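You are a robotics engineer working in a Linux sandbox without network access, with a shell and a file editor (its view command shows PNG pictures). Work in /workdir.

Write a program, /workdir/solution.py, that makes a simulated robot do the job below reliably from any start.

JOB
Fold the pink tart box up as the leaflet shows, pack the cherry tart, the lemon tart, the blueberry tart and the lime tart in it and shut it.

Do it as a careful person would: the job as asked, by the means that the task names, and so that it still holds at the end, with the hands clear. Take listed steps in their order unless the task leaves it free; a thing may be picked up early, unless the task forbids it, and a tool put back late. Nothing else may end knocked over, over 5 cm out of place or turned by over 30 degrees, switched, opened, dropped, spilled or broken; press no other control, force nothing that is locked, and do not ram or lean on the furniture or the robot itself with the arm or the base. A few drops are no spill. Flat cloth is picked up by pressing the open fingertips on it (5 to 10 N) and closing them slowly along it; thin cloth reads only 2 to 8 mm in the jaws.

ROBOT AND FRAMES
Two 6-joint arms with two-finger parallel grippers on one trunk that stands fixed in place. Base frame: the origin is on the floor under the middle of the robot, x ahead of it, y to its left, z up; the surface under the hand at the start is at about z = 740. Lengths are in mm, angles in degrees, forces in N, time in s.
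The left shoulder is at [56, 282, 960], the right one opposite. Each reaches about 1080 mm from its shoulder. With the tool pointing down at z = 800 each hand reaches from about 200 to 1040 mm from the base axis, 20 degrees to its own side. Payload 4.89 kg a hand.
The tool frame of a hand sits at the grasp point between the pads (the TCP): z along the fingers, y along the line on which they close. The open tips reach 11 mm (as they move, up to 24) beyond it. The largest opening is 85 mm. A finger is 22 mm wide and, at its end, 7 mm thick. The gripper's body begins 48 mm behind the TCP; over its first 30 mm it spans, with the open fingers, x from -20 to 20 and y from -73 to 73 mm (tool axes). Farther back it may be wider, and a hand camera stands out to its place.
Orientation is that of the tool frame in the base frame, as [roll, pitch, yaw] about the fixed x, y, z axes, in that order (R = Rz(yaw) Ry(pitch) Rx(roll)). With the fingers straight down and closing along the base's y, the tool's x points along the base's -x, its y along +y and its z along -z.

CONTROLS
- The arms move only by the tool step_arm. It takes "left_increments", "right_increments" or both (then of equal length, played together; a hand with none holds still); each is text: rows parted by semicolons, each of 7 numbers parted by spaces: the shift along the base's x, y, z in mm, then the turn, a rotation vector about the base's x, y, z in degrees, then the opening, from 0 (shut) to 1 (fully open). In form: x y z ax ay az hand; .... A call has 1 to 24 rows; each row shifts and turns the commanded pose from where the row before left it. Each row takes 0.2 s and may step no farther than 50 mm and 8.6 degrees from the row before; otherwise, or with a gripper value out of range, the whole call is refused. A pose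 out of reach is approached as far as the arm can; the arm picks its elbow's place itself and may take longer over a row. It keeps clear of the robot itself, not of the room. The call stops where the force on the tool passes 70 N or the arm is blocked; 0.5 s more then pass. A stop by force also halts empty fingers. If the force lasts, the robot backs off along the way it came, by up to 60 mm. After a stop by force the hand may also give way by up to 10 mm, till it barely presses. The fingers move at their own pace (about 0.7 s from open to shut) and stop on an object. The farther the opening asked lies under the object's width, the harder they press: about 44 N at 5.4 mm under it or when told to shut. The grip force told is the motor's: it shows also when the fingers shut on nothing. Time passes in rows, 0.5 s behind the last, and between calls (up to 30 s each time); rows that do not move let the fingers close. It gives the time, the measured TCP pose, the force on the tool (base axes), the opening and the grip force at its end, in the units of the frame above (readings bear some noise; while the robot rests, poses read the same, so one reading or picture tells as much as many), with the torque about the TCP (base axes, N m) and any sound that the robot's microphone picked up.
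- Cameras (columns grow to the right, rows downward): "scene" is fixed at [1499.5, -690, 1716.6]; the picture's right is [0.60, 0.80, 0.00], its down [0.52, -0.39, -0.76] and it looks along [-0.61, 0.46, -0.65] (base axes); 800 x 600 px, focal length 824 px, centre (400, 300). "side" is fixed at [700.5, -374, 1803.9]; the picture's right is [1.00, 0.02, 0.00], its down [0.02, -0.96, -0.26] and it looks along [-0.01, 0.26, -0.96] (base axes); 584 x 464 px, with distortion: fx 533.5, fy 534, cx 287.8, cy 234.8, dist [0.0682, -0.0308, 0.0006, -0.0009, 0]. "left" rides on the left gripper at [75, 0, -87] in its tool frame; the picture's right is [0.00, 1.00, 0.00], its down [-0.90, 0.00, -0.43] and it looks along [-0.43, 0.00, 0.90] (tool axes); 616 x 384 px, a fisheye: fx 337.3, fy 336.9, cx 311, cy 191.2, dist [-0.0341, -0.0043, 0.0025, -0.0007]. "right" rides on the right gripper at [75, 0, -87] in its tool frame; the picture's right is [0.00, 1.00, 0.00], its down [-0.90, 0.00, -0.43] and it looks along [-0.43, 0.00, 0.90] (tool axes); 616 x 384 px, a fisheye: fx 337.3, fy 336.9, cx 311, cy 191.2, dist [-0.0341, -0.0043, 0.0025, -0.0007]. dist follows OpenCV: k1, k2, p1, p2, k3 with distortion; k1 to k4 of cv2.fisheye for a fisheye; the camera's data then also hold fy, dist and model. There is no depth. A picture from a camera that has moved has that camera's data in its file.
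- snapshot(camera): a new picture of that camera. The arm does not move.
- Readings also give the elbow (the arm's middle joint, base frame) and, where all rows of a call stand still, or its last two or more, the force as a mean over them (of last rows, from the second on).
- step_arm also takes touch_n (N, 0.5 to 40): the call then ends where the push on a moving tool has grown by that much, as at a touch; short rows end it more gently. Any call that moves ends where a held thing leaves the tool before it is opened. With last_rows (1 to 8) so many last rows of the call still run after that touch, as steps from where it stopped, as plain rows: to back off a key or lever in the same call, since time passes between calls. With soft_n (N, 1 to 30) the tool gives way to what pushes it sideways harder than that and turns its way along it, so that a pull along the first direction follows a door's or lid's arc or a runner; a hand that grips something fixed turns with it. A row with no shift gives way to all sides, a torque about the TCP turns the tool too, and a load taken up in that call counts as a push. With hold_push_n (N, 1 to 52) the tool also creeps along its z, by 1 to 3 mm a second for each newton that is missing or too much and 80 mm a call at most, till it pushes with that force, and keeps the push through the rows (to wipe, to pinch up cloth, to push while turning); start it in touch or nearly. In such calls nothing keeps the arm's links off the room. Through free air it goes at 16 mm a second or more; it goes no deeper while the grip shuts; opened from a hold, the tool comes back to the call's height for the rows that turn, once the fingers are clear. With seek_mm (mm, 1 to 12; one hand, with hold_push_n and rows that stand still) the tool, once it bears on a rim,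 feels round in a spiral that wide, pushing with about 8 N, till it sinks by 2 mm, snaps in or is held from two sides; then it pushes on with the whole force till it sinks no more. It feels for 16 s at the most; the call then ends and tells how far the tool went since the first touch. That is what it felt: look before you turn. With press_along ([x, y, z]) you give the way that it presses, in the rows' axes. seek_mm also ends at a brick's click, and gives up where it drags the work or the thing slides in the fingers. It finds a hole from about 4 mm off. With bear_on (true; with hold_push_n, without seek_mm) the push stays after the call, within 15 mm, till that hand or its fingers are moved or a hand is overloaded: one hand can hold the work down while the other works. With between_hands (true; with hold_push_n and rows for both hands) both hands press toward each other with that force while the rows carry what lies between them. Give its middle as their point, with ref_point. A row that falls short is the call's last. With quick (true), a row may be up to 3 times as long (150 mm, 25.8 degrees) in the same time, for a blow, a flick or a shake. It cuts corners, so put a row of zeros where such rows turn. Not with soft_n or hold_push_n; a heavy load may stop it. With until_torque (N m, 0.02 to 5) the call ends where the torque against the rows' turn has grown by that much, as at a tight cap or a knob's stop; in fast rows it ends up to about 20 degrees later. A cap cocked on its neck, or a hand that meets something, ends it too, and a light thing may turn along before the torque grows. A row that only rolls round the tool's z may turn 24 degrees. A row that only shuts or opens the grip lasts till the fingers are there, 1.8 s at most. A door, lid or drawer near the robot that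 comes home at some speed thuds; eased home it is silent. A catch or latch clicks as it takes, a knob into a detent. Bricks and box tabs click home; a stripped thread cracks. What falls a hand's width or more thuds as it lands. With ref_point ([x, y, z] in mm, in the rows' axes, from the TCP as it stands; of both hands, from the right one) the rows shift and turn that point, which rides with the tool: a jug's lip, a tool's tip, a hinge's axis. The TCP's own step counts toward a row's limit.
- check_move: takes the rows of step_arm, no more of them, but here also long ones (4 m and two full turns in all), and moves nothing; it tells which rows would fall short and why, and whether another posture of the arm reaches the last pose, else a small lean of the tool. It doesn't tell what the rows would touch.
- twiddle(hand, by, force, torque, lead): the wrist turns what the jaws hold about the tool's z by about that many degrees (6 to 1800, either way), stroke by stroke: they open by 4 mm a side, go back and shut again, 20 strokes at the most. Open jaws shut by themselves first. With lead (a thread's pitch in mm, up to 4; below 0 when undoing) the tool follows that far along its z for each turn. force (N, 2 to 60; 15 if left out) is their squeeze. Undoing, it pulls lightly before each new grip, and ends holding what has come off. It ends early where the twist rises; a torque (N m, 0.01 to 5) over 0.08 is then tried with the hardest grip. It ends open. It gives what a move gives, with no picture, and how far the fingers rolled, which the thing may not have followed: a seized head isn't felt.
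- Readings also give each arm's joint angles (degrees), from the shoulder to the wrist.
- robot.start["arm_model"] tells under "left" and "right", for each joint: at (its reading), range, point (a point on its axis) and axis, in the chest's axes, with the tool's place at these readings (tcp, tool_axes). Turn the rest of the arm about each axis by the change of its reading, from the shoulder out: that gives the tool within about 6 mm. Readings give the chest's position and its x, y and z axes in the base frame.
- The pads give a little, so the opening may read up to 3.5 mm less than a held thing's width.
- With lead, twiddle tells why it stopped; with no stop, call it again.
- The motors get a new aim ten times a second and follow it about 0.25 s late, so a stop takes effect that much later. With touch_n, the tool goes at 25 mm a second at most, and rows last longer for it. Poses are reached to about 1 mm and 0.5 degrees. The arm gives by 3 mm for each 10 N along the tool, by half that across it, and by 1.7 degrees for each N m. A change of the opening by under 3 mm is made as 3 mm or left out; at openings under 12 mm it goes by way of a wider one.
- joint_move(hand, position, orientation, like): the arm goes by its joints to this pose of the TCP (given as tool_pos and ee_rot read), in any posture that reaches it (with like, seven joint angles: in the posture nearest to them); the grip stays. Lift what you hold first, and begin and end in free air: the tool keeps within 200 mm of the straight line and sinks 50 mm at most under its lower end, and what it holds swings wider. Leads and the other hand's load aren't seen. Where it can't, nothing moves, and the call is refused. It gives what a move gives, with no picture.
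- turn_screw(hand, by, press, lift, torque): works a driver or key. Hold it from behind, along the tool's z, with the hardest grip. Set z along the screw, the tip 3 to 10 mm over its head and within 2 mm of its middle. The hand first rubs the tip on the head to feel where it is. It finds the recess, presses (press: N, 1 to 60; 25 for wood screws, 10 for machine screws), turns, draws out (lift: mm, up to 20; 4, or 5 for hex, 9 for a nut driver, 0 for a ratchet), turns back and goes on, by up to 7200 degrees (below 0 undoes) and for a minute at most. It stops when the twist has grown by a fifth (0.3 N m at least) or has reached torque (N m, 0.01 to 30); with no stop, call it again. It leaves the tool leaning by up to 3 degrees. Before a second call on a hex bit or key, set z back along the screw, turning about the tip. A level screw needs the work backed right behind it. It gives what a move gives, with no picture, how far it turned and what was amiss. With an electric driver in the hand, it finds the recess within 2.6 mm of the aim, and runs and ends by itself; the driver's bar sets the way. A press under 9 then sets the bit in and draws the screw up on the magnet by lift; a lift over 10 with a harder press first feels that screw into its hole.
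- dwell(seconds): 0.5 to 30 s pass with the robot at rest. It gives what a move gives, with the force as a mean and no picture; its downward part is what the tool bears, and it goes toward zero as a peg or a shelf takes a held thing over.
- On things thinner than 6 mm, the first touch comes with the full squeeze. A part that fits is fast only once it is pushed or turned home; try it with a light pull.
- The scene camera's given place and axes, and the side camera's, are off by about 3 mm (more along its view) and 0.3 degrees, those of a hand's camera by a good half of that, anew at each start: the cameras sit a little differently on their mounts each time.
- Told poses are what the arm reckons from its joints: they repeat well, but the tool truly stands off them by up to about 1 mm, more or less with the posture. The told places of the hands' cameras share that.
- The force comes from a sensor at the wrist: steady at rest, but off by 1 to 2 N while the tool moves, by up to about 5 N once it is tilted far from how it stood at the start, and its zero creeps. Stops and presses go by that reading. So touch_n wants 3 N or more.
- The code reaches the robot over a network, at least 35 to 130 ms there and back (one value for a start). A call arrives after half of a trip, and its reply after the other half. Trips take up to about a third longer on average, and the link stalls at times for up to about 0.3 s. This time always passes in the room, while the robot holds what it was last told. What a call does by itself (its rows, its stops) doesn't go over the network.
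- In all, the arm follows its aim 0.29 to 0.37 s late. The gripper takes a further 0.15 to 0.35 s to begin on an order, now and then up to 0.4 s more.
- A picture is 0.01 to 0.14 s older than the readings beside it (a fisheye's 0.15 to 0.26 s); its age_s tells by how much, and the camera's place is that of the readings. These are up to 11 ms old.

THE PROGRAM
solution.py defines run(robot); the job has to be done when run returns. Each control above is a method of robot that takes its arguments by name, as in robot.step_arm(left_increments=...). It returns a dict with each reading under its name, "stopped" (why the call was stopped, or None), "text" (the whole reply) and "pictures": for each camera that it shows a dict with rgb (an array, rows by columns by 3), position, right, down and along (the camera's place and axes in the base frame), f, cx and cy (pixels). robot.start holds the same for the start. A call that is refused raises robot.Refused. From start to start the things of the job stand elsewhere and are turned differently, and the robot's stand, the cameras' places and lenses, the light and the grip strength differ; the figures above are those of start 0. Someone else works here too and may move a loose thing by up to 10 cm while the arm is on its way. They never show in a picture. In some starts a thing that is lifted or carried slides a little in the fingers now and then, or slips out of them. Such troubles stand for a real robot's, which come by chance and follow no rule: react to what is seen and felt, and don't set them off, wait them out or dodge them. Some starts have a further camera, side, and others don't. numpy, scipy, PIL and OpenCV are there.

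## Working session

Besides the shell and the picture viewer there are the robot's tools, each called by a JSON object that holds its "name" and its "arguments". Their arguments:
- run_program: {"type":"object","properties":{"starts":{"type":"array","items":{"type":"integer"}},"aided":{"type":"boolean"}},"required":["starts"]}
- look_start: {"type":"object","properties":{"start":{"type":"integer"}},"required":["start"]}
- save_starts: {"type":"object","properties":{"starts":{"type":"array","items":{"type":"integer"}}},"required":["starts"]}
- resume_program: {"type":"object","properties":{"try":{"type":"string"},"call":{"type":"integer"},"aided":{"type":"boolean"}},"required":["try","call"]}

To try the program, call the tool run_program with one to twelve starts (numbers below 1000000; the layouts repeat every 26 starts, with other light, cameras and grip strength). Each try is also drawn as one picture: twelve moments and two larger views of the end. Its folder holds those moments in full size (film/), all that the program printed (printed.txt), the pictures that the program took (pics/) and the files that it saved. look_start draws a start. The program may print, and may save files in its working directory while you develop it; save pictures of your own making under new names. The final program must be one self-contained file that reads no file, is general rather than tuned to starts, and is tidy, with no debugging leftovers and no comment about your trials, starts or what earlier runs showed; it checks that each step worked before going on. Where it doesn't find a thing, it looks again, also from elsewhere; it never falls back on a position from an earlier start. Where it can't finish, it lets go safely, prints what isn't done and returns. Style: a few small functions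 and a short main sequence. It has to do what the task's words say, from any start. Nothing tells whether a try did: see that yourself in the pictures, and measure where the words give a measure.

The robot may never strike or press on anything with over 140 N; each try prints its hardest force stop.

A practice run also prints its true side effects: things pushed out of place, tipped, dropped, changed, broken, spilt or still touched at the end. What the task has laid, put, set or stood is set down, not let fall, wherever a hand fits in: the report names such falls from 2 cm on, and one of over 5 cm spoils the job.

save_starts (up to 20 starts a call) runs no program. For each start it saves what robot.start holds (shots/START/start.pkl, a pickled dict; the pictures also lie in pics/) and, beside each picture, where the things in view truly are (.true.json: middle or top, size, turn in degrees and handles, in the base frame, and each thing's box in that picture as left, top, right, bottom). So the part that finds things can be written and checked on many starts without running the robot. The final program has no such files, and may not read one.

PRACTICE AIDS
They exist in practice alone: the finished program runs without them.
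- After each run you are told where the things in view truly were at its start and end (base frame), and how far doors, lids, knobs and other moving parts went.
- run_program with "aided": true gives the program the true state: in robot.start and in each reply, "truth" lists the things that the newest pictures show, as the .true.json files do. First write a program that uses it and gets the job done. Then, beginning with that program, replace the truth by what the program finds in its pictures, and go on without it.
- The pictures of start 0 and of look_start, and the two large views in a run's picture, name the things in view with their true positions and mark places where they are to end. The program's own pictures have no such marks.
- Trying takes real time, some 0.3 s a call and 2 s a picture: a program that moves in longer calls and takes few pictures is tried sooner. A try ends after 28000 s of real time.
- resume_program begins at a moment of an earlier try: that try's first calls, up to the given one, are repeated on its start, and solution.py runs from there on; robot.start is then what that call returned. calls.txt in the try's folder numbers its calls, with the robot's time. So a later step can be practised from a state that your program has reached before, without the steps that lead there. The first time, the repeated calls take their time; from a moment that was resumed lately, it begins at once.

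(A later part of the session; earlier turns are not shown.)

```bash
cd /workdir && cat src/b_*.py src/f_*.py src/g_*.py; cat R L V; cat dev_*.py 2>/dev/null | head -120; ls
```

```text
# ---------------------------------------------------------------- seeing

class View:
    """A picture, with its colours taken relative to the table's."""

    def __init__(self, picture):
        self.camera = picture
        rgb = cv2.GaussianBlur(picture["rgb"].astype(np.float32), (0, 0), 0.8)
        r, g, b = cv2.split(rgb)
        magenta = (r + b - 2 * g) / (r + g + b + 30)
        lit = r > 0.7 * np.percentile(r, 97)
        wood = lit & (magenta < np.percentile(magenta[lit], 8) + 0.015)
        self.colour = rgb / np.median(rgb[wood], axis=0)
        bright = np.clip((self.colour[..., 0] - 0.58) * 8, -1, 1)
        visible = np.clip((self.colour[..., 0] - 0.2) * 8, 0, 1)
        pink = np.clip((magenta - np.median(magenta[wood]) - 0.065) * 25, -1, 1)
        warm = np.log(np.sqrt(self.colour[..., 0] + 0.1) / (self.colour[..., 2] + 0.3))
        crust = np.clip((warm - cv2.GaussianBlur(warm, (0, 0), 6)) * 25, -1, 1)
        self.layers = {"pink": pink * visible, "bright": bright, "crust": crust * visible, "colour": self.colour}

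    def project(self, points):
        c = self.camera
        rays = (points + vec(0, 0, TABLE_Z) - c["position"]) @ np.transpose([c["right"], c["down"], c["along"]])
        x, y, z = np.moveaxis(rays, -1, 0)
        x, y, k = x / np.maximum(z, 1), y / np.maximum(z, 1), c.get("dist")
        r2 = x * x + y * y + 1e-12
        if c.get("model") == "fisheye":
            angle = np.arctan(np.sqrt(r2))
            scale = angle * np.polyval([*k[::-1], 1], angle ** 2) / np.sqrt(r2)
            x, y = x * scale, y * scale
        elif k is not None:
            scale = np.polyval([k[4], k[1], k[0], 1], np.minimum(r2, 1))
            x, y = x * scale, y * scale
        return c["f"] * x + c["cx"] - 0.5, c.get("fy", c["f"]) * y + c["cy"] - 0.5

    def sample(self, layer, points):
        """A layer's values at a table (rows by columns) of world points; 0 outside the picture."""
        return cv2.remap(self.layers[layer], *np.float32(self.project(points)), cv2.INTER_LINEAR)


def contrast(views, layer, edges, poses, reach):
    """For each pose, how clearly the layer is set inside the edges and clear outside them."""
    step = (edges[:, 1] - edges[:, 0]) * reach
    inside, outside = (to_world(poses[:, None], edges[:, 0] + k * step) for k in (-1, 1))
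    return np.mean([np.minimum(v.sample(layer, inside), -v.sample(layer, outside)).clip(0) for v in views], (0, 2))


def fit(views, layer, edges, poses, step):
    """Narrow a grid of poses, step mm apart, down to the one that fits best; gives it and its score."""
    around = grid(*[(-1, 0, 1)] * 3) * vec(1, 1, 0.25)
    while True:
        scores = contrast(views, layer, edges, poses, max(step, 1.2))
        if step < 0.4:
            pose = poses[scores.argmax()]
            return pose, max(contrast([view], layer, edges, pose[None], 2.5)[0] for view in views)
        step /= 2
        best = poses[np.argsort(-scores)[:40 if step > 2 else 4]]
        poses = np.unique((best[:, None] + around * step).reshape(-1, 3), axis=0)


def poses_around(pose, span_u, span_v, span_heading, step):
    offsets = grid(*(np.arange(-(s // k), s // k + 1) * k for s, k in ((span_u, step), (span_v, step), (span_heading, step / 4))))
    return to_world(pose, offsets) + vec(0, 0, pose[2])


def likeness(view, spots, names):
    """How like the named tarts each spot looks: a filling, a crust, and a pale ground round it."""
    colours = view.sample("colour", spots[:, None] + TART_RINGS.reshape(-1, 3)).reshape(len(spots), -1, 16, 3)
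    colours /= np.median(colours[:, -1, :, 0], 1).clip(0.5)[:, None, None, None]
    quarters = colours[:, :3].reshape(-1, 3, 4, 4, 3).mean((1, 3))
    rim = view.sample("crust", spots[:, None] + TART_RINGS[3]) - view.sample("crust", spots[:, None] + TART_RINGS[4])
    unlike = lambda seen, colour: norm((seen - colour) @ (np.eye(3) - 0.17)).mean(1)  # hue counts more than shade
    ground = (1 - colours[:, -1].min(2)).clip(0.15, 0.6).mean(1)
    return [0.3 * rim.mean(1) - unlike(colours[:, 3], CRUST) - ground - 1.5 * unlike(quarters, FILLINGS[n]) for n in names]


def tarts_in(views, spots, names):
    """Those of the named tarts that are seen at any of the spots."""
    scores, found = np.array([likeness(view, spots, names) for view in views]), {}
    while scores.max() > -0.6:
        view, name, spot = np.unravel_index(scores.argmax(), scores.shape)
        near = spots[spot] + grid(range(-6, 7), range(-6, 7), [0])
        fine = likeness(views[view], near, names)[name]
        if fine.max() > -0.4:
            found[names[name]] = near[fine.argmax()]
        scores[:, name] = scores[..., norm(spots - spots[spot]) < 45] = -1
    return found


# ---------------------------------------------------------------- finding things

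VIEWPOINTS = [[(150, 150, 0), (400, 100, 45)], [(600, 200, 0), (150, 100, 70)], [(650, 50, 60), (300, 250, -30)]]


def look_round(rig):
    """Yields ever more pictures of the table, taken from one place after another."""
    views = []
    rig.park(LEFT)
    for places in VIEWPOINTS:
        for u, v, yaw in places:
            rig.travel(RIGHT, above(RIGHT, placed(rig.table, aim(u, v, 0, yaw, opening=85)), HIGH))
            views += rig.look("right")
        yield views
        views += rig.look("scene")


def find_tarts(rig, rounds, names):
    spots = to_world(rig.table, grid(range(20, 1000, 6), range(20, 620, 6), [0]))
    spots = spots[(np.minimum(distance(LEFT, spots), distance(RIGHT, spots)) < FAR + 60)
                  & (outside(rig.leaflet, spots, (-BOARD_HALF, 0), (BOARD_HALF, 500)) > 10)
                  & (outside(rig.box, spots, (-EAR_U, -SIDE_V), (EAR_U, SIDE_V)) > 0)]
    for views in rounds:
        found = tarts_in(views, spots, names)
        if len(found) == len(names):
            return found
    raise Failed("not all tarts were found")


def survey(rig):
    """Find the table, the blank, the leaflet and the tarts, and choose where to fold."""
    for side in HAND:
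        rig.travel(side, aim(430, 420 * side, HIGH + 20, opening=85))
    first = rig.look("scene", "left", "right")
    rig.table, _ = fit(first, "bright", TABLE_EDGES, poses_around(vec(300, -200, 0), 260, 400, 64, 24), 24)
    rounds = look_round(rig)
    for views in rounds:
        rig.table, table = fit(first + views, "bright", TABLE_EDGES, poses_around(rig.table, 200, 200, 24, 24), 24)
        middle, left = (to_world(rig.table, [440, v, rig.table[2]]) for v in (230, 400))
        rig.box, box = fit(first + views, "pink", box_edges({})[::2], poses_around(middle, 260, 230, 180, 32), 32)
        rig.leaflet, leaflet = fit(first[1:] + views, "pink", LEAFLET_EDGES, poses_around(left, 320, 130, 24, 16), 16)
        if table > 0.15 and box > 0.08 and leaflet > 0.04:
            rig.tarts = find_tarts(rig, itertools.chain([views], rounds), list(FILLINGS))
            rig.stops = plan_hauls(rig.table, rig.box, plan_work_pose(rig.table, rig.leaflet))
            return
    raise Failed("the table, the blank or the leaflet was not found")


def locate_leaflet(rig):
    rig.park(LEFT)
    rig.travel(RIGHT, parked(RIGHT) + aim(0, 0, 0, 60, (-10, -20)))
    views = rig.look("scene", "right")
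    pose, score = fit(views, "pink", LEAFLET_EDGES, poses_around(rig.leaflet, 160, 400, 32, 16), 16)
    P('leaflet', pose, score, TR.get('box leaflet', {}).get('centre'), TR.get('box leaflet', {}).get('yaw'))
    if score < 0.04:
        raise Failed("the leaflet was not found")
    rig.leaflet = pose


def overview(rig, side=RIGHT):
    """The right hand's picture of the box from above one of its sides."""
    rig.rise(RIGHT)
    rig.park(LEFT)
    rig.travel(RIGHT, above(RIGHT, placed(rig.frame, beside(side, 75, 50 * side, 0, opening=85)), 190))
    return rig.look("right")


def fit_box(rig, views):
    pose, score = fit(views, "pink", box_edges(rig.folds), poses_around(rig.box, 120, 120, 24, 12), 12)
    if score < 0.04:
        raise Failed("the box was not found")
    return pose


def locate_box(rig):
    views = overview(rig)
    rig.box = fit_box(rig, views)
    return views


def true_up(rig):
    """The camera's error turns with the hand, so two pictures of the box half a turn apart tell it."""
    first, second = (fit_box(rig, overview(rig, side)) for side in (LEFT, RIGHT))
    if norm(first - second) > 20:
        raise Failed("the box has moved")
    rig.camera_shift += rig.turn(RIGHT).inv().apply((first - second) * vec(0.5, 0.5, 0))
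    rig.box = (first + second) / 2


def confirm(rig, folds):
    """Take note of new folds, if the panels are no longer seen where they were."""
    views, before = overview(rig), rig.folds
    rig.folds = {**before, **folds}
    rig.box = fit_box(rig, views)
    for name in folds:
        was, now = (contrast(views, "pink", panel_edges(name, f), rig.box[None], 3)[0] for f in (before, rig.folds))
        P('confirm', name, '%.2f %.2f' % (was, now), 'err', (to_local(rig.box, tbox())[:2].round(1), wrap(tbox()[2] - rig.box[2]).round(1)) if 'box' in TR else '')
        if was > 0.12 + now:
            rig.folds = before
            raise Failed(f"the {name} is not folded")


# ---------------------------------------------------------------- the tarts

def hover_over(rig, side, name):
    """Bring a hand over a tart, following it if it has been moved. Gives the grip for it."""
    for _ in range(4):
        rig.park(-side)
        tart = rig.tarts[name]
        grip = plan_grip(side, tart, rig.leaflet, rig.obstacles(name))
        rig.travel(side, above(side, gripping(side, tart, grip), LOW), 190)
        seen = tarts_in(rig.look(HAND[side]), tart + grid(*[range(-120, 121, 6)] * 2, [0]), list(rig.tarts))
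        P('hover', name, grip, {n: (p - ttart(n))[:2].round(1) for n, p in seen.items() if n + ' tart' in TR})
        if name not in seen:
            rig.tarts = find_tarts(rig, look_round(rig), list(rig.tarts))
            continue
        rig.tarts.update(seen)
        if norm(seen[name] - tart) < 15:
            return grip
    raise Failed(f"the {name} tart was not found")


def squeeze(rig, side):
    """Close the jaws on a tart in gentle steps. As it gives, the robot may take it for lost and stop."""
    for opening in (58, 54, 50, 50):
        if opening < rig.read(side, "gripper_width") - 2:
            with contextlib.suppress(Slipped):
                rig.set_jaws(side, opening)
            rig.wait()
    if rig.read(side, "finger_force") < 0.3:
        raise Failed("there is no tart in the jaws")


def carry(rig, side, name, grip, goal):
    """Pick a tart up and set it down with the hand at the goal."""
    start = gripping(side, rig.tarts[name], grip)
    route = plan_route(rig, side, name, start, goal)
    rig.move(side, [above(side, start, start[2] + z) for z in (60, 24, 24)], 25)
    if rig.move(side, [start], 6, touch_n=3) and rig.tip(side)[2] > start[2] + 4:
        raise Failed(f"a finger came down on something at the {name} tart")
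    squeeze(rig, side)
    route = np.array([start, *route, route[-1], goal + aim(0, 0, 10), goal, goal])
    route[:, 6] = rig.aims[side][6]
    passed = lambda: len(route) - norm(route[::-1, :3] - rig.tip(side)).argmin()
    while passed() < len(route):
        try:
            rig.move(side, route[passed():], 22)
        except Slipped:
            rig.tarts[name] = rig.tip(side) * vec(1, 1, 0)
        except Failed:
            rig.move(side, route[:passed()][::-1], 22)
            raise
        squeeze(rig, side)
    rig.set_jaws(side, goal[6])
    rig.rise(side)
    rig.tarts[name] = vec(*goal[:2], 0)


def move_leaflet(rig, goal):
    """Take the leaflet by its top edge and stand it at the goal."""
    at = lambda pose, up, opening, lift=0: placed(pose, aim(*BOARD_UP * up + vec(0, 0, lift), 0, (0, 30), opening))
    locate_leaflet(rig)
    if norm((rig.leaflet - goal) * vec(1, 1, 4)) > 25:
        rig.travel(LEFT, at(rig.leaflet, BOARD_LENGTH + 40, 70))
        rig.move(LEFT, [at(rig.leaflet, BOARD_LENGTH - 35, opening) for opening in (70, 70, 50, 35, 20, 10, *[0] * 6)], 20)
        rig.move(LEFT, [at(pose, BOARD_LENGTH - 35, 0, lift) for pose, lift in
                        [(rig.leaflet, 14)] * 3 + [(goal, 14)] * 2 + [(goal, CARD)] * 2], 15)
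        rig.move(LEFT, [at(goal, BOARD_LENGTH + up, 70) for up in [-35] * 5 + [60]], 20)
        rig.leaflet = goal
        locate_leaflet(rig)
        if norm((rig.leaflet - goal) * vec(1, 1, 4)) > 25:
            raise Failed("the leaflet is not where it should be")
    rig.leaflet = goal


def draw_in(rig, name, spot):
    grip = hover_over(rig, LEFT, name)
    carry(rig, LEFT, name, grip, gripping(LEFT, spot, grip))


def hand_over(rig, name):
    """The left hand brings a tart into the right's reach. The leaflet makes way for it, and is put back."""
    home, (spot, stand) = rig.leaflet, plan_handover(rig, name)
    if attempt(rig, move_leaflet, stand):
        attempt(rig, draw_in, name, spot)
    attempt(rig, move_leaflet, home)


def put_aside(rig, name, sweep):
    try:
        plan_grip(RIGHT, rig.tarts[name], rig.leaflet, rig.obstacles(name))
    except Failed:
        hand_over(rig, name)
    grip = hover_over(rig, RIGHT, name)
    carry(rig, RIGHT, name, grip, gripping(RIGHT, plan_spot(rig, name, grip, sweep), grip))


def stage_tarts(rig):
    """Move the tarts out of the way of the blank and the hands. Once the blank is in place, fetch the far ones."""
    stops = [rig.box] + rig.stops
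    sweep = np.concatenate([[rig.box]] + [slide(*leg) for leg in zip(stops, stops[1:])])
    for name in sorted(2 * list(rig.tarts), key=lambda n: distance(RIGHT, rig.tarts[n])):
        if off_the_way(sweep, rig.tarts[name]) < 0 or not rig.stops and distance(RIGHT, rig.tarts[name]) > NEAR:
            put_aside(rig, name, sweep)
#!/usr/bin/env python3
"""./R run_prefix step [until] : build for resuming at a step; ./R - 0 [until]: from the start"""
import sys,glob,pickle,os
out="QUIET=%s\n"%os.environ.get('Q',"('survey',)")
if sys.argv[1]!='-':
    d=sorted(glob.glob('/workdir/runs/%s*'%sys.argv[1]))[-1]; st=pickle.load(open(d+'/state.pkl','rb'))[int(sys.argv[2])]
    out+='RESUME=%r\n'%st; print(os.path.basename(d),'call',pickle.loads(st)[0])
if len(sys.argv)>3: out+='UNTIL=%s\n'%sys.argv[3]
open('/workdir/exp.py','w').write(out); os.system('/workdir/B exp.py')
#!/bin/bash
N=$(ls /workdir/runs | tail -1 | cut -c1-3); date
for D in /workdir/runs/${N}_*; do echo $D; grep -v "${2:-^hold\|^edge\|^confirm\|^hover}" $D/log.txt | tail -n ${1:-200} | cut -c1-210; done
#!/usr/bin/env python3
"""./V run idx... : sheet of the program's pictures"""
import sys,glob,pickle,cv2,numpy as np
d=sorted(glob.glob('/workdir/runs/%s*'%sys.argv[1]))[-1]; P=pickle.load(open(d+'/pics.pkl','rb'))
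ims=[cv2.resize((P[int(i)] if int(i)<=0 else min(P,key=lambda p:abs(p[0]-int(i))))[3]['rgb'][...,::-1],(616,384)) for i in sys.argv[2:]]
ims+=[0*ims[0]]*(len(ims)%2*(len(ims)>1))
cv2.imwrite('/workdir/v.png',np.vstack([np.hstack(ims[i:i+2]) for i in range(0,len(ims),2)]))
B
L
R
V
__pycache__
cam.py
devlib.py
dry.py
ed.py
exp.py
exp_nudge.py
exp_shut.py
harness.py
kin.py
layouts.pkl
leaf.npy
pics
plot.py
runs
shots
solution.py
src
src_old
start0
steps.py
summ.py
t.py
t3.py
t4.py
t5.py
t6.py
tp.py
truth.py
tt.py
tt2.py
tv.py
tv2.py
v.png
```

```bash
cd /workdir && ls runs/054_start35; cat runs/054_start35/log.txt | cut -c1-260 | tail -60
```

```text
calls.txt
film
film.png
log.txt
pics
pics.pkl
printed.txt
solution.py
state.pkl
== 0 survey from 0 t=30
hover cherry (0 0) che:(-0 -1.2)
34 carry r[321.1 86.6 2.7] w51/2.1 F[0 1 2] stopped in row 10 (right hand): the held thing left the tool; the commanded pose is now the measured one
hover lemon (0 0) lem:(2.3 -0.2)
== 1 stage_tarts from 21 t=88
hold (0 40 -1 0 0 -90 85) seen (-5.3 1.7) -0.1
edge 2.5 floor -0.3
confirm left side 0.00 0.00 err ((-2 -3.1) 0.3)
== 2 fold_side -1 from 52 t=143 lbe=-6 lfe=-6 ls=74
== 3 haul from 75 t=219
== 4 true_up from 106 t=237
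hover blueberry (0 25) blu:(-0.8 -1.3)
hover lime (0 35) lim:(1.5 -0.3)
== 5 stage_tarts from 114 t=309
hold (0 40 -1 0 10 -90 85) seen (-0.3 -2.1) 0
edge 2.1 floor 0.3
!! 162 fold_side: the fingers slid off the right side
hold (0 40 -1 0 10 -90 85) seen (3.6 -2.3) -0.1
edge 2.3 floor 0.3
!! 182 fold_side: the fingers slid off the right side
hold (0 40 -1 0 10 -90 85) seen (0.1 1.5) -0.8
edge -0.7 floor 0.3
edge 0.1 floor 0.3
!! 203 fold_side: the fingers slid off the right side
hold (0 40 -1 0 10 -90 85) seen (4.1 -1) -0.2
edge -0.7 floor 0.3
edge -0.5 floor 0.3
edge -0.9 floor 0.3
edge -0.8 floor 0.3
!! 223 fold_side: the card's edge was not felt
== 6 fold_side -1 from 147 t=486
== 7 park 1 from 225 t=499
!! 229 Not done: fold_side, fold_side, fold_ears, fold_ears, fold_front, fold_wing, fold_wing, fold_flap, raise_back, pack, pack, pack, pack, shut
calls 229
```

```bash
cd /workdir && cat harness.py | head -120; cat B; sed -n 148,165p runs/054_start35/calls.txt | cut -c1-250
```

```text
# ======== dev harness
import pickle as _pk, sys as _sys, traceback as _tb
_LOG=open('log.txt','w'); TR={}; FRESH=set(); PICS=[]; _seen=set(); VERB=[1]
def _s(x):
    if isinstance(x,dict): return ' '.join(k[:3]+':'+_s(v) for k,v in x.items())
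    if isinstance(x,(tuple,list)) or isinstance(x,np.ndarray) and x.ndim: return '('+' '.join(map(_s,x))+')'
    return '%.4g'%round(float(x),2) if isinstance(x,(float,np.floating,np.ndarray)) else str(x)
def P(*a,**k): print(*map(_s,a),**k,file=_LOG,flush=True)
_f=lambda v,k=0:' '.join('%.*f'%(k,x) for x in v)
_ab=lambda n:''.join(x[0] for x in n.split())
def tbox(): b=TR['box']; return vec(*b['centre'][:2],b['yaw']+90)
def ttart(n): return vec(*TR[n+' tart']['centre'][:2],0)
class Spy:
    n=0; rig=None
    def __init__(s,robot): s.r=robot; s.start=robot.start; s.Refused=robot.Refused; s.upd(s.start)
    def upd(s,r):
        FRESH.clear()
        for t in r.get('truth',[]):
            n=t['name'].replace('pink tart box','').strip() or 'box'; TR[n]=t; FRESH.add(n)
    def __getattr__(s,name):
        def call(**k):
            r=getattr(s.r,name)(**k); Spy.n+=1; s.upd(r)
            st=[f for f in _tb.extract_stack()[:-1] if f.name not in('move','work','<listcomp>','<lambda>')]
            if name=='snapshot': PICS.append((Spy.n,k['camera'],st[-2].name,r['pictures'][k['camera']],dict(TR)))
            if name=='step_arm':
                rig=_sys._getframe(1).f_locals['self']; rig.reading=r; side=_sys._getframe(1).f_locals['side']; Spy.rig=rig
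                ex=[l[:160] for l in r['text'].split('\n') if not l.startswith(('t:','left_','right_','chest','left joints','right joints','stops so','hardest')) and ('as was asked' not in l) and 'touch_n' not in k]
                if r.get('heard'): ex.append(r['heard'])
                if ex and st[-1].name!='set_jaws' or VERB[0] and st[-1].name not in('rise','travel','set_jaws','carry','nudge_side','bear_on'):
                    fr=rig.box if rig.box is not None and _sys._getframe(2).f_code.co_name=='work' else WORLD
                    o=[Spy.n,st[-1].name,f"{HAND[side][0]}[{_f(to_local(fr,rig.tip(side)),1)}] w{rig.read(side,'gripper_width'):.0f}/{rig.read(side,'finger_force'):.1f} F[{_f(to_local(fr*vec(0,0,1),rig.read(side,'contact_force')))}]"]
                    if 'box' in TR and fr is not WORLD:
                        o+=['|',_f([*to_local(fr,tbox())[:2],wrap(tbox()[2]-fr[2])]),'t%d'%TR['box']['tilt'] if TR['box']['tilt']>2 else '']
                        for n,t in sorted(TR.items()):
                            if 'now' in t and n in FRESH and abs(t['now']-_last.get(n,0))>2.5: o.append(f"{_ab(n)}={t['now']:.0f}"); _last[n]=t['now']
                    P(*o,*ex)
            return r
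        return call
_last={}; STATE={}; RESUME=None; UNTIL=None; QUIET=()
_attempt=attempt; _print=print
def print(*a,**k):
    _print(*a,**k)
    if not k: P('!!',Spy.n,*a)
def attempt(rig,step,*a):
    global RESUME
    if _sys._getframe(1).f_code.co_name!='run': return _attempt(rig,step,*a)
    if RESUME: Spy.n,k0,st=_pk.loads(RESUME); rig.__dict__.update(st); RESUME=None; attempt.k0=k0
    k=attempt.k=getattr(attempt,'k',-1)+1
    if k<getattr(attempt,'k0',0): return True
    STATE[k]=_pk.dumps((Spy.n,k,{x:y for x,y in rig.__dict__.items() if x not in('robot','reading')}),2); n0=Spy.n
    if UNTIL is not None and k>=UNTIL: return True
    VERB[0]=QUIET!='all' and step.__name__ not in QUIET
    ok=_attempt(rig,step,*a)
    if Spy.n>n0: P('==',k,step.__name__,*a[:1],'from',n0,'t=%d'%rig.reading['t'],*[f"{_ab(n)}={t['now']:.0f}" for n,t in sorted(TR.items()) if 'now' in t and abs(t['now']-_rest.get(n,0))>1.5])
    _rest.update({n:t['now'] for n,t in TR.items() if 'now' in t})
    return ok
_rest={}
def run(robot,_main=run):
    try: (globals().get('dev') or _main)(Spy(robot))
    except Exception: P(_tb.format_exc()[-900:])
    finally: _pk.dump(PICS,open('pics.pkl','wb')); _pk.dump(STATE,open('state.pkl','wb')); P('calls',Spy.n)
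#!/bin/bash
cd /workdir; cat src/*.py harness.py $1 > solution.py; python3 -m py_compile solution.py
148 314.2 s step_arm
149 315.2 s dwell
150 315.3 s snapshot
151 317.9 s step_arm
152 323.4 s step_arm
153 325.0 s step_arm
154 327.5 s step_arm
155 328.6 s dwell
156 328.9 s snapshot
157 331.6 s step_arm
158 334.2 s step_arm
159 336.3 s step_arm
160 339.8 s step_arm
161 342.5 s step_arm
162 345.7 s step_arm
163 348.2 s step_arm
164 349.5 s step_arm
165 350.5 s step_arm
all steps in src (STEPS list in i_main). dry.py = offline margins over 26 layouts. ./R <run|-> <step> [until] builds dev solution (resume from state.pkl; Q="'all'" quiet). ed.py sub/func edit helpers
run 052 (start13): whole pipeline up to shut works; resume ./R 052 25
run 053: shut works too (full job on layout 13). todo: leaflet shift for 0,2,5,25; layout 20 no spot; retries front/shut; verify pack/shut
```

View /workdir/runs/054_start35/film.png

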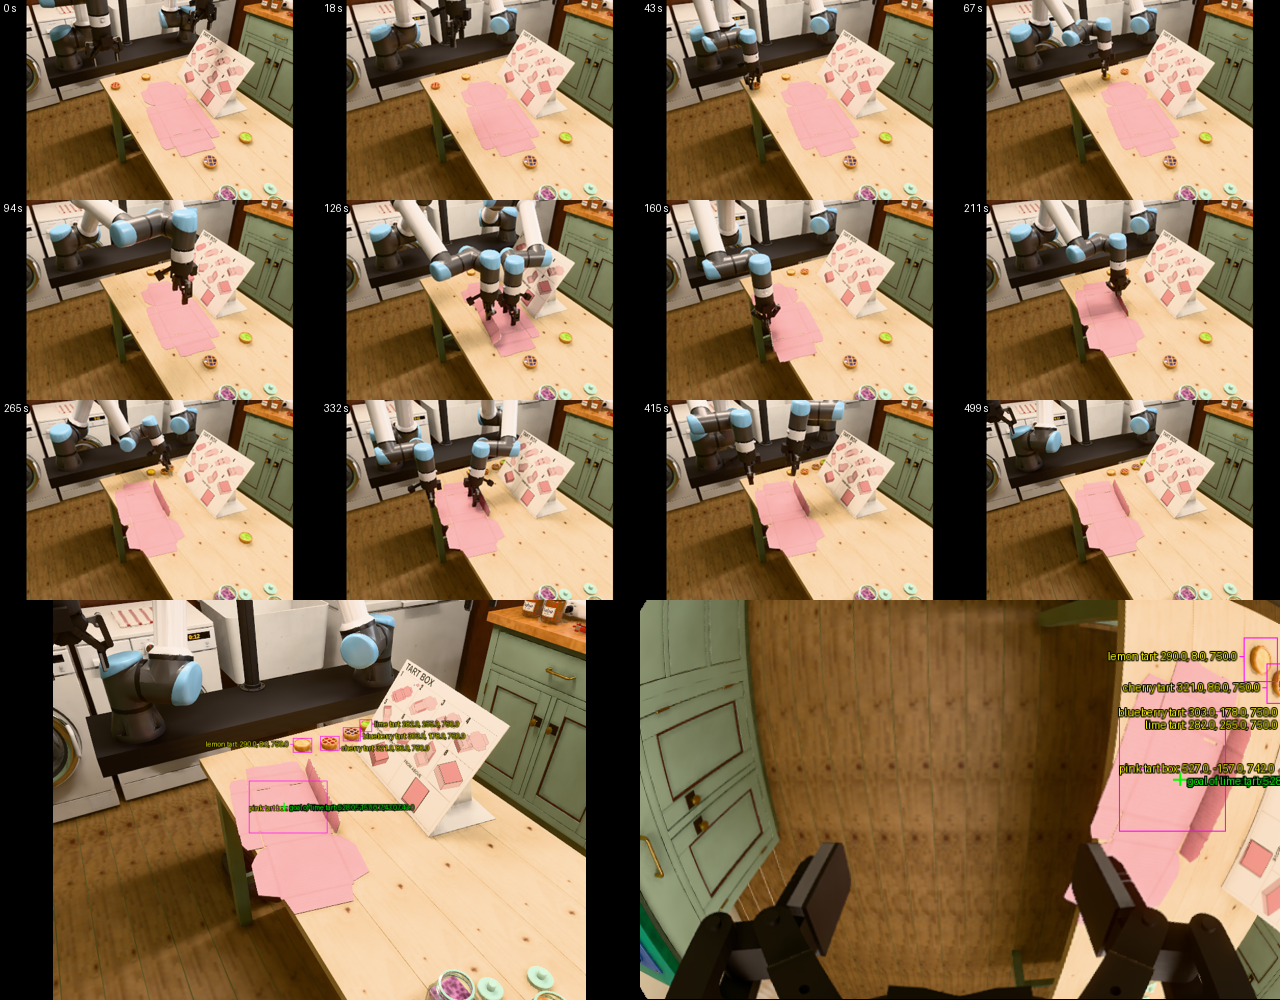

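```bash
cd /workdir && ./R 054_start35 6 7; grep -h "^edge" runs/051*/log.txt runs/052*/log.txt runs/054_start26/log.txt runs/054_start66/log.txt; cat dry.py; cat ed.py
```

```text
054_start35 call 147
edge 2.2 floor 0.0
edge 1.2 floor -0.4
edge 0.7 floor 0.2
edge 0.2 floor 0.3
edge -1.6 floor -0.7
edge 0.3 floor 0.2
edge 1.9 floor 0.2
edge 1.1 floor 0.4
edge -1 floor 0.2
edge 1 floor 0.1
edge 0.9 floor 0
edge -1.8 floor 0.3
edge -4.3 floor -0.1
edge -4.3 floor -0.1
edge -4.2 floor -0.1
edge -4.7 floor -0.1
edge -2.9 floor 0.1
edge -3.5 floor 0.1
edge -3.5 floor 0.1
edge -3.5 floor 0.1
edge -3.4 floor 0.2
edge -3.3 floor 0.2
edge -3.7 floor 0.2
edge -3 floor 0.2
"""offline dry run: ideal robot, truth instead of vision; reports the least margins per step"""
import pickle,sys,glob,traceback
from multiprocessing import Pool
TR={}; P=lambda *a,**k:0
exec(''.join(open(f).read() for f in sorted(glob.glob('src/*.py'))))
L=pickle.load(open('layouts.pkl','rb'))
class R: Refused=KeyError; start={}
class Dry(Rig):
    def take_measured_aim(s,side): pass
    def tip(s,side): return s.aims[side][:3].copy()
    def wait(s,*a): pass
    def look(s,*c): return []
    def read(s,side,w): return max(s.aims[side][6],3) if w=='gripper_width' else 1
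    def force(s,side):
        f=sys._getframe(1); s.clicks=2
        return vec(*f.f_locals['out'][:2],0)*5*('idle' in f.f_locals) if 'out' in f.f_locals else vec(0,0,10)*('idle' in f.f_locals)
    def move(s,side,aims,step=35,**o):
        path=[s.aims[side]]
        for g in unwound(side,aims):
            c=g-path[-1]; path+=list(np.linspace(path[-1],g,2+int(max(norm(c[:3])/30,norm(c[3:6])/7)))[1:])
        path=np.array(path); s.aims[side]=path[-1]; fn=[f.name for f in traceback.extract_stack() if f.name not in('move','work','approach')][-2:]
        c,r,sp=arm_shape(side,path); cur=[f.f_locals['name'] for f,_ in traceback.walk_stack(sys._getframe()) if f.f_code.co_name in('put_aside','pack')]; ob=s.obstacles(cur[0]) if cur else np.concatenate([t+TART_RINGS[4] for t in s.tarts.values()]+[np.zeros((1,3))-999])
        for k,m in (('reach',np.min(sp)),('leaf',(board_gap(s.leaflet,c)-r).min()),('arms',arms_apart(*(path,s.aims[-side][None])[::side]).min()),('obst',(KDTree(ob).query(c)[0]-r).min())):
            key=(s.step,k)
            if m<s.M.get(key,(99,))[0]: s.M[key]=(m,HAND[side][0],fn[-1] if fn[-1] not in('travel','rise') else '/'.join(fn))
        return False
def go(n):
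    tb,b,l,T=L[n]; g=globals(); rig=Dry(R); rig.M={}; out=[]
    rig.table,rig.box,rig.leaflet,rig.tarts=tb,b.copy(),l,dict(T); rig.stops=plan_hauls(tb,b,plan_work_pose(tb,l))
    g['fit_box']=lambda rig,v:rig.box.copy(); g['tarts_in']=lambda v,s,names:dict(rig.tarts); g['fit']=lambda *a:(rig.leaflet,1); g['contrast']=lambda *a:[1]
    def conf(rig,f): overview(rig); rig.folds.update(f)
    def fe(rig,side,at,length): rig.approach(side,at(length+10,0)); return 0
    g['confirm']=conf; g['feel_edge']=fe
    for st,*a in STEPS[1:]:
        rig.step=st.__name__+''.join(str(x)[:3] for x in a[:1]); rig.cur=a[0] if a else None; rig.tartstep=rig.cur in PLACES
        try:
            if st is true_up: overview(rig,LEFT)
            else: st(rig,*a)
        except Failed as e:
            out.append(f'FAIL {rig.step} {e}')
            break
    return n,out,rig.M
if __name__=='__main__':
    lim=dict(reach=4,leaf=8,arms=float(sys.argv[1]),obst=2); agg={}
    for n,out,M in Pool(4).map(go,[int(x) for x in sys.argv[2:]] or range(26)):
        if out: print(n,*out)
        for (st,k),(m,h,fn) in M.items():
            if m<lim[k]: agg.setdefault((k,st,h,fn),[]).append((round(m),n))
    for k,v in sorted(agg.items()): print(*k,len(v),*['%d:%d'%x[::-1] for x in sorted(v)[:7]])
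def sub(f,a,b):
    import glob
    f=glob.glob('/workdir/src/%s*.py'%f)[0]; s=open(f).read(); assert a in s,(f,a); open(f,'w').write(s.replace(a,b))
def func(f,name,new):
    """replace a top-level function"""
    import glob,re
    f=glob.glob('/workdir/src/%s*.py'%f)[0]; s=open(f).read(); i=s.index('def %s('%name); m=re.search(r'\n\n\n\S|\n*\Z',s[i:])
    open(f,'w').write(s[:i]+new.strip('\n')+s[i+m.start():])
```

{"name": "resume_program", "arguments": {"try": "054_start35", "call": 147, "aided": true}}

```text
start 35: the program ran to its end; ended at 492 s after 77 calls; force stops 0; side effects: none; picture: runs/055_start35/film.png
truly, at the start (base frame, mm): pink tart box middle [734.0, -64.0, 741.0], turned 80.0 degrees; cherry tart middle [329.0, -234.0, 750.0], turned 66.0 degrees; pink tart box inside top [733.0, -64.0, 743.0], turned 80.0 degrees; lemon tart middle [322.0, -42.0, 750.0], turned 95.0 degrees; blueberry tart middle [988.0, -97.0, 750.0], turned -119.0 degrees; lime tart middle [962.0, 112.0, 750.0], turned -120.0 degrees; box leaflet middle [603.0, 204.0, 873.0], turned -8.0 degrees; pink tart box left back ear middle [605.0, -149.0, 741.0], turned to 0.0 degrees (shut 90.0, open 0.0); pink tart box left lid wing middle [498.0, -119.0, 741.0], turned to 0.0 degrees (shut 90.0, open 0.0); pink tart box right lid wing middle [533.0, 72.0, 741.0], turned to 0.0 degrees (shut 90.0, open 0.0); pink tart box right back ear middle [644.0, 62.0, 741.0], turned to 0.0 degrees (shut 90.0, open 0.0); pink tart box left side middle [715.0, -169.0, 741.0], turned to -0.0 degrees (shut 90.0, open 0.0); pink tart box lid middle [519.0, -24.0, 741.0], turned to 0.0 degrees (shut 90.0, open 0.0); pink tart box lid flap middle [418.0,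 -6.0, 741.0], turned to 0.0 degrees (shut 90.0, open 0.0); pink tart box back wall middle [624.0, -44.0, 741.0], turned to -0.0 degrees (shut 90.0, open 0.0); pink tart box right side middle [754.0, 41.0, 741.0], turned to -0.0 degrees (shut 90.0, open 0.0)
truly, at the end (base frame, mm): pink tart box middle [526.0, -157.0, 742.0], turned -103.0 degrees; cherry tart middle [321.0, 86.0, 750.0], turned 96.0 degrees; pink tart box inside top [528.0, -157.0, 743.0], turned -103.0 degrees; lemon tart middle [290.0, 8.0, 750.0], turned 101.0 degrees; blueberry tart middle [303.0, 178.0, 750.0], turned -70.0 degrees; lime tart middle [282.0, 255.0, 750.0], turned -78.0 degrees; pink tart box left side middle [545.0, -71.0, 766.0], turned to 74.3 degrees (shut 90.0, open 0.0); pink tart box right side middle [502.0, -262.0, 742.0], turned to 0.8 degrees (shut 90.0, open 0.0); pink tart box left back ear middle [655.0, -92.0, 765.0], turned to -6.1 degrees (shut 90.0, open 0.0); pink tart box left front ear middle [436.0, -43.0, 765.0], turned to -6.1 degrees (shut 90.0, open 0.0); pink tart box back wall middle [635.0, -182.0, 742.0], turned to -0.0 degrees (shut 90.0, open 0.0); pink tart box right back ear middle [611.0, -286.0, 742.0], turned to 0.2 degrees (shut 90.0, open 0.0); pink tart box front wall middle [416.0, -132.0, 742.0], turned to 0.0 degrees (shut 90.0, open 0.0); pink tart box right front ear middle [393.0, -237.0, 742.0], turned to 0.0 degrees (shut 90.0, open 0.0); pink tart box wall top middle [388.0, -126.0, 742.0], turned to -0.0 degrees (shut 90.0, open 0.0); pink tart box inner wall middle [360.0, -120.0, 742.0], turned to 0.0 degrees (shut 90.0, open 0.0)
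truly, parts that move: pink tart box left back ear turns from 90 (shut) to 0 (open) degrees: 0 at the start, -18.8 to 0 on the way, -6.1 at the end; pink tart box left lid wing turns from 90 (shut) to 0 (open) degrees: 0 at the start, 0 to 0.1 on the way, 0.1 at the end; pink tart box right lid wing turns from 90 (shut) to 0 (open) degrees: 0 at the start, 0 to 0 on the way, 0 at the end; pink tart box right back ear turns from 90 (shut) to 0 (open) degrees: 0 at the start, 0 to 0.2 on the way, 0.2 at the end; pink tart box left side turns from 90 (shut) to 0 (open) degrees: -0 at the start, -0 to 143.6 on the way, 74.3 at the end; pink tart box lid turns from 90 (shut) to 0 (open) degrees: 0 at the start, 0 to 0.1 on the way, 0 at the end; pink tart box lid flap turns from 90 (shut) to 0 (open) degrees: 0 at the start, 0 to 0 on the way, 0 at the end; pink tart box back wall turns from 90 (shut) to 0 (open) degrees: -0 at the start, -0.3 to 0.1 on the way, -0 at the end
fold_side: the fingers slid off the right side
fold_side: the fingers slid off the right side
fold_side: the fingers slid off the right side
fold_side: the fingers slid off the right side
Not done: fold_side, fold_side, fold_ears, fold_ears, fold_front, fold_wing, fold_wing, fold_flap, raise_back, pack, pack, pack, pack, shut
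```

```bash
cd /workdir && ./L 40 '^confirm\|^hold'; cut -c1-200 runs/054_start66/log.txt | head -50
```

```text
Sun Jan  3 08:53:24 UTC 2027
/workdir/runs/055_start35
158 feel_edge r[1.4 -155.5 -6.6] w0/26.9 F[-0 0 0] | 2 -2 1  lbe=-6 lfe=-6 ls=74
159 feel_edge r[1.4 -145.6 1.4] w0/27.2 F[1 -13 0] | 2 -2 1 
edge 2.1 floor 0.3
160 pry r[1.8 -126.7 30.4] w0/26.4 F[-0 0 0] | 2 0 1 
161 crease r[2.0 -147.4 2.9] w0/27.6 F[0 0 -0] | 2 0 1 
162 crease r[2.7 -95.5 41.7] w0/27.4 F[-0 0 0] | 2 0 1 
!! 162 fold_side: the fingers slid off the right side
178 feel_edge r[1.7 -155.9 -6.3] w0/22.3 F[-0 0 0] | -2 -3 1 
179 feel_edge r[1.6 -146.2 1.7] w0/26.8 F[-0 -13 0] | -2 -3 1 
edge 2.7 floor 0.3
180 pry r[2.1 -126.8 31.5] w0/23.1 F[-0 0 -0] | -2 0 1 
181 crease r[2.5 -147.8 3.5] w0/22.6 F[-0 0 0] | -2 0 1 
182 crease r[3.2 -95.9 42.3] w0/23.2 F[-0 -0 0] | -2 0 1 
!! 182 fold_side: the fingers slid off the right side
198 feel_edge r[1.9 -156.3 -5.4] w0/29.8 F[-0 0 0] | 2 -3 1 
199 feel_edge r[2.0 -146.2 2.5] w0/27.0 F[0 -11 1] | 2 -3 1 
edge 2.7 floor 0.3
200 pry r[2.5 -127.1 31.6] w0/29.8 F[0 0 0] | 2 -0 1 
201 crease r[2.8 -147.8 4.4] w0/29.7 F[0 0 0] | 2 -0 1 
202 crease r[3.1 -95.9 42.4] w0/29.9 F[-0 0 -0] | 2 -0 1 
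!! 202 fold_side: the fingers slid off the right side
218 feel_edge r[2.7 -156.5 -5.1] w0/30.3 F[0 1 0] | -3 -3 -0 
219 feel_edge r[2.5 -146.1 3.2] w0/27.0 F[-1 -12 0] | -3 -3 -0 
edge 2.6 floor 0.3
220 pry r[2.8 -126.8 32.2] w0/30.4 F[-0 0 -0] | -3 -0 -0 
221 crease r[3.4 -148.0 4.3] w0/30.0 F[-0 0 -0] | -3 -0 -0 
222 crease r[2.7 -95.9 42.6] w0/29.8 F[-0 0 0] | -3 -0 -0 
!! 222 fold_side: the fingers slid off the right side
== 6 fold_side -1 from 147 t=492 lbe=-6 lfe=-6 ls=74
!! 224 Not done: fold_side, fold_side, fold_ears, fold_ears, fold_front, fold_wing, fold_wing, fold_flap, raise_back, pack, pack, pack, pack, shut
calls 224
== 0 survey from 0 t=30
hover cherry (0 0) che:(-1.3 2.4)
34 carry r[553.1 -92.0 19.1] w51/0.4 F[0 -0 -1] stopped in row 7 (right hand): the held thing left the tool; the commanded pose is now the measured one
hover lemon (0 0) lem:(-1.1 1.5)
== 1 stage_tarts from 21 t=90
hold (0 40 -1 -10 10 -90 85) seen (9 0.9) -0.1
edge 1 floor 0.1
confirm right side 0.00 0.07 err ((5.5 -2) 0.1)
== 2 fold_side -1 from 53 t=148 rbe=-6 rfe=-6 rs=74
== 3 haul from 76 t=176
== 4 true_up from 89 t=194
hover lime (0 25) lim:(-3.9 0)
110 carry r[864.1 -320.0 6.1] w51/1.2 F[1 -1 1] stopped in row 10 (right hand): the held thing left the tool; the commanded pose is now the measured one
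== 5 stage_tarts from 97 t=224
hold (0 -40 -1 0 -10 90 85) seen (-1.5 2.3) 0.1
edge 0.9 floor 0
confirm left side 0.00 0.28 err ((1.7 -0.8) 0.2)
== 7 fold_side 1 from 112 t=281 lbe=-5 lfe=-5 ls=74
hold (0 -40 -1 0 -10 90 85) seen (-0.9 0.3) 0.4
confirm left front ear 0.07 0.21 err ((1.6 0.6) -0.1)
confirm left back ear 0.00 0.01 err ((1.6 0.6) -0.1)
== 8 fold_ears 1 from 136 t=339 lbe=76 lfe=77
hold (0 40 -1 0 10 -90 85) seen (-1 -1.1) 0.3
confirm right front ear 0.00 0.10 err ((1.1 0.5) -0.3)
confirm right back ear 0.00 0.07 err ((1.1 0.5) -0.3)
== 9 fold_ears -1 from 160 t=398 rbe=77 rfe=75
hold (60 5 12 10 15 -90 0) seen (0.5 0) 0.1
edge -1.8 floor 0.3
203 raise_front r[-75.2 -0.2 70.8] w0/19.3 F[-2 0 2] | 2 1 1  fw=86 iw=8 lbe=76 lfe=96 ls=71 rbe=77 rfe=97 rs=71 wt=45 right hand out of reach, approached as far as the arm can: row 18 (row 18: the ar
!! 203 fold_front: the right arm is out of reach
hold (60 5 12 10 15 -90 0) seen (0.1 -1.6) 0.5
edge -4.3 floor -0.1
edge -4.3 floor -0.1
edge -4.2 floor -0.1
edge -4.7 floor -0.1
!! 223 fold_front: the card's edge was not felt
hold (60 5 12 10 15 -90 0) seen (0.2 -0.3) 0.2
edge -2.9 floor 0.1
edge -3.5 floor 0.1
edge -3.5 floor 0.1
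edge -3.5 floor 0.1
!! 243 fold_front: the card's edge was not felt
hold (60 5 12 10 15 -90 0) seen (-0.7 -1.4) 0.4
edge -3.4 floor 0.2
edge -3.3 floor 0.2
edge -3.7 floor 0.2
edge -3 floor 0.2
!! 263 fold_front: the card's edge was not felt
== 10 fold_front from 184 t=588 fw=45 iw=3 ls=71 rs=71 wt=27
== 11 park 1 from 265 t=602
```

```bash
cd /workdir && cat kin.py; cat t3.py; grep -n "meet\|leant" runs/054_start26/log.txt runs/054_start66/log.txt | cut -c1-420 | head -5
```

```text
import numpy as np
from scipy.spatial.transform import Rotation as Rot
Z=np.array([0,0,1.])
def links(s,p,R):
    """capsules (a,b,r) of arm s (+1 left) with the TCP at p,R (matrix); None if out of reach"""
    base=np.array([60,420.*s,960]); z=R[:,2]; w=p-242*z; d=w-base; r=np.hypot(d[0],d[1])
    if r<140: return None
    h=np.arctan2(d[1],d[0])+s*np.arcsin(134/r)
    f=np.array([np.cos(h),np.sin(h),0]); out=s*np.cross(Z,f)
    l=s*np.cross(z,out); l/=np.linalg.norm(l)
    w2=w-100*l; w1=w2+127*out
    a,b=(w1-base)@f,w1[2]-960; D=np.hypot(a,b)
    if D>816: return None
    q=np.arctan2(b,a)+np.arccos((425**2+D*D-392**2)/(850*D))
    e=base+425*(np.cos(q)*f+np.sin(q)*Z)
    cam=p+R@[75,0,-95]
    return [(base-138*out,e-138*out,55),(e-138*out,e-27*out,55),(e-7*out,w1,38),(w1+20*out,w2,40),(w2-20*l,w,40),(w-20*z,p-95*z,42),(cam,cam,28),(p+R@[0,50,-70],p+R@[0,-50,-70],23)],D
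def leafpts(c,yaw):
    R=Rot.from_euler('z',yaw,degrees=True)
    return np.array(c[:2]+[740.]),R
def leafdist(P,c,yaw,run=151):
    o,R=leafpts(c,yaw); q=R.inv().apply(P-o)+[0,96.5,0]
    L=np.hypot(run,265); e=np.array([0,run,265])/L; n=np.array([0,-265,run])/L
    t=q@e
    return np.sqrt(np.maximum(abs(q[:,0])-210,0)**2+(t-np.clip(t,0,L))**2+(q@n)**2)
def clear(caps,c,yaw):
    t=np.linspace(0,1,25)[:,None]
    return [leafdist(a+(b-a)*t,c,yaw).min()-r for a,b,r in caps]
def mutual(a,b):
    t=np.linspace(0,1,15)[:,None]; best=(1e9,)
    for i,(p,q,r) in enumerate(a):
        for j,(p2,q2,r2) in enumerate(b):
            d=np.linalg.norm((p+(q-p)*t)[:,None]-(p2+(q2-p2)*t)[None],axis=2).min()-r-r2
            best=min(best,(round(d),i,j))
    return best
from dry import *
N='upper fore w1 wrist body cam fing'.split()
def det(l,r):
    (a,ra,_),(b,_,_)=arm_shape(LEFT,l[None]),arm_shape(RIGHT,r[None]); d=norm(a[0][:,None]-b[0])-ra-ra[:,None]; i,j=np.unravel_index(d.argmin(),d.shape); return '%d(%s-%s)'%(d.min(),N[i//5],N[j//5])
W={n:plan_work_pose(L[n][0],L[n][2]) for n in (0,2,4,5,12,14,15,20)}; W['dev']=L[13][1]
def show(t,l,r): print(t,*[det(placed(w,l),placed(w,r)) for w in W.values()])
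if __name__=='__main__':
  A=beside(RIGHT,-68,0,62,0,-8)
  for v,o in ((110,0),(50,6),(0,12),(-60,18),(-125,25)): show(v,beside(LEFT,60,v,100,o),A)
  show('far',beside(LEFT,60,-125,40,25),A)
  for z in (0,60,100): show('hold',beside(LEFT,25,25,z,10,0,85),A)
  for r in (aim(-211,0,0),beside(RIGHT,-183,0,8,0,-30),beside(RIGHT,-105,0,70,0,-10)): show('raise',beside(LEFT,25,25,0,10,0,85),r)
  for r in (beside(RIGHT,-56,0,8,9,18),beside(RIGHT,-55,0,75)): show('lock',beside(LEFT,60,5,3,15,10),r)
  show('devlock',beside(LEFT,35,45,3,10,0),beside(RIGHT,-56,-3,8,8,18))
runs/054_start26/log.txt:18:163 carry r[590.0 126.7 9.1] w50/1.3 F[2 0 -1] the right forearm leant on something, up to 4 N
runs/054_start26/log.txt:34:264 travel l[570.5 -177.8 100.1] w0/29.9 F[1 1 1] left hand out of reach, approached as far as the arm can: row 7 (row 7: the arm would meet the other arm; short by 31.0 mm and 3.0 degrees)
runs/054_start26/log.txt:36:265 rise r[487.9 -43.2 62.2] w0/30.7 F[-2 -1 4] right hand out of reach, approached as far as the arm can: row 1 (row 1: the arm would meet the other arm; short by 20.0 mm and 0.0 degrees)
runs/054_start26/log.txt:37:266 rise r[487.9 -43.2 62.2] w0/30.5 F[-2 -1 5] right hand out of reach, approached as far as the arm can: row 1 (row 1: the arm would meet the other arm; short by 20.0 mm and 0.0 degrees)
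runs/054_start26/log.txt:39:267 rise r[487.9 -43.2 62.2] w0/30.6 F[-2 -1 5] right hand out of reach, approached as far as the arm can: row 1 (row 1: the arm would meet the other arm; short by 20.0 mm and 0.0 degrees)
```

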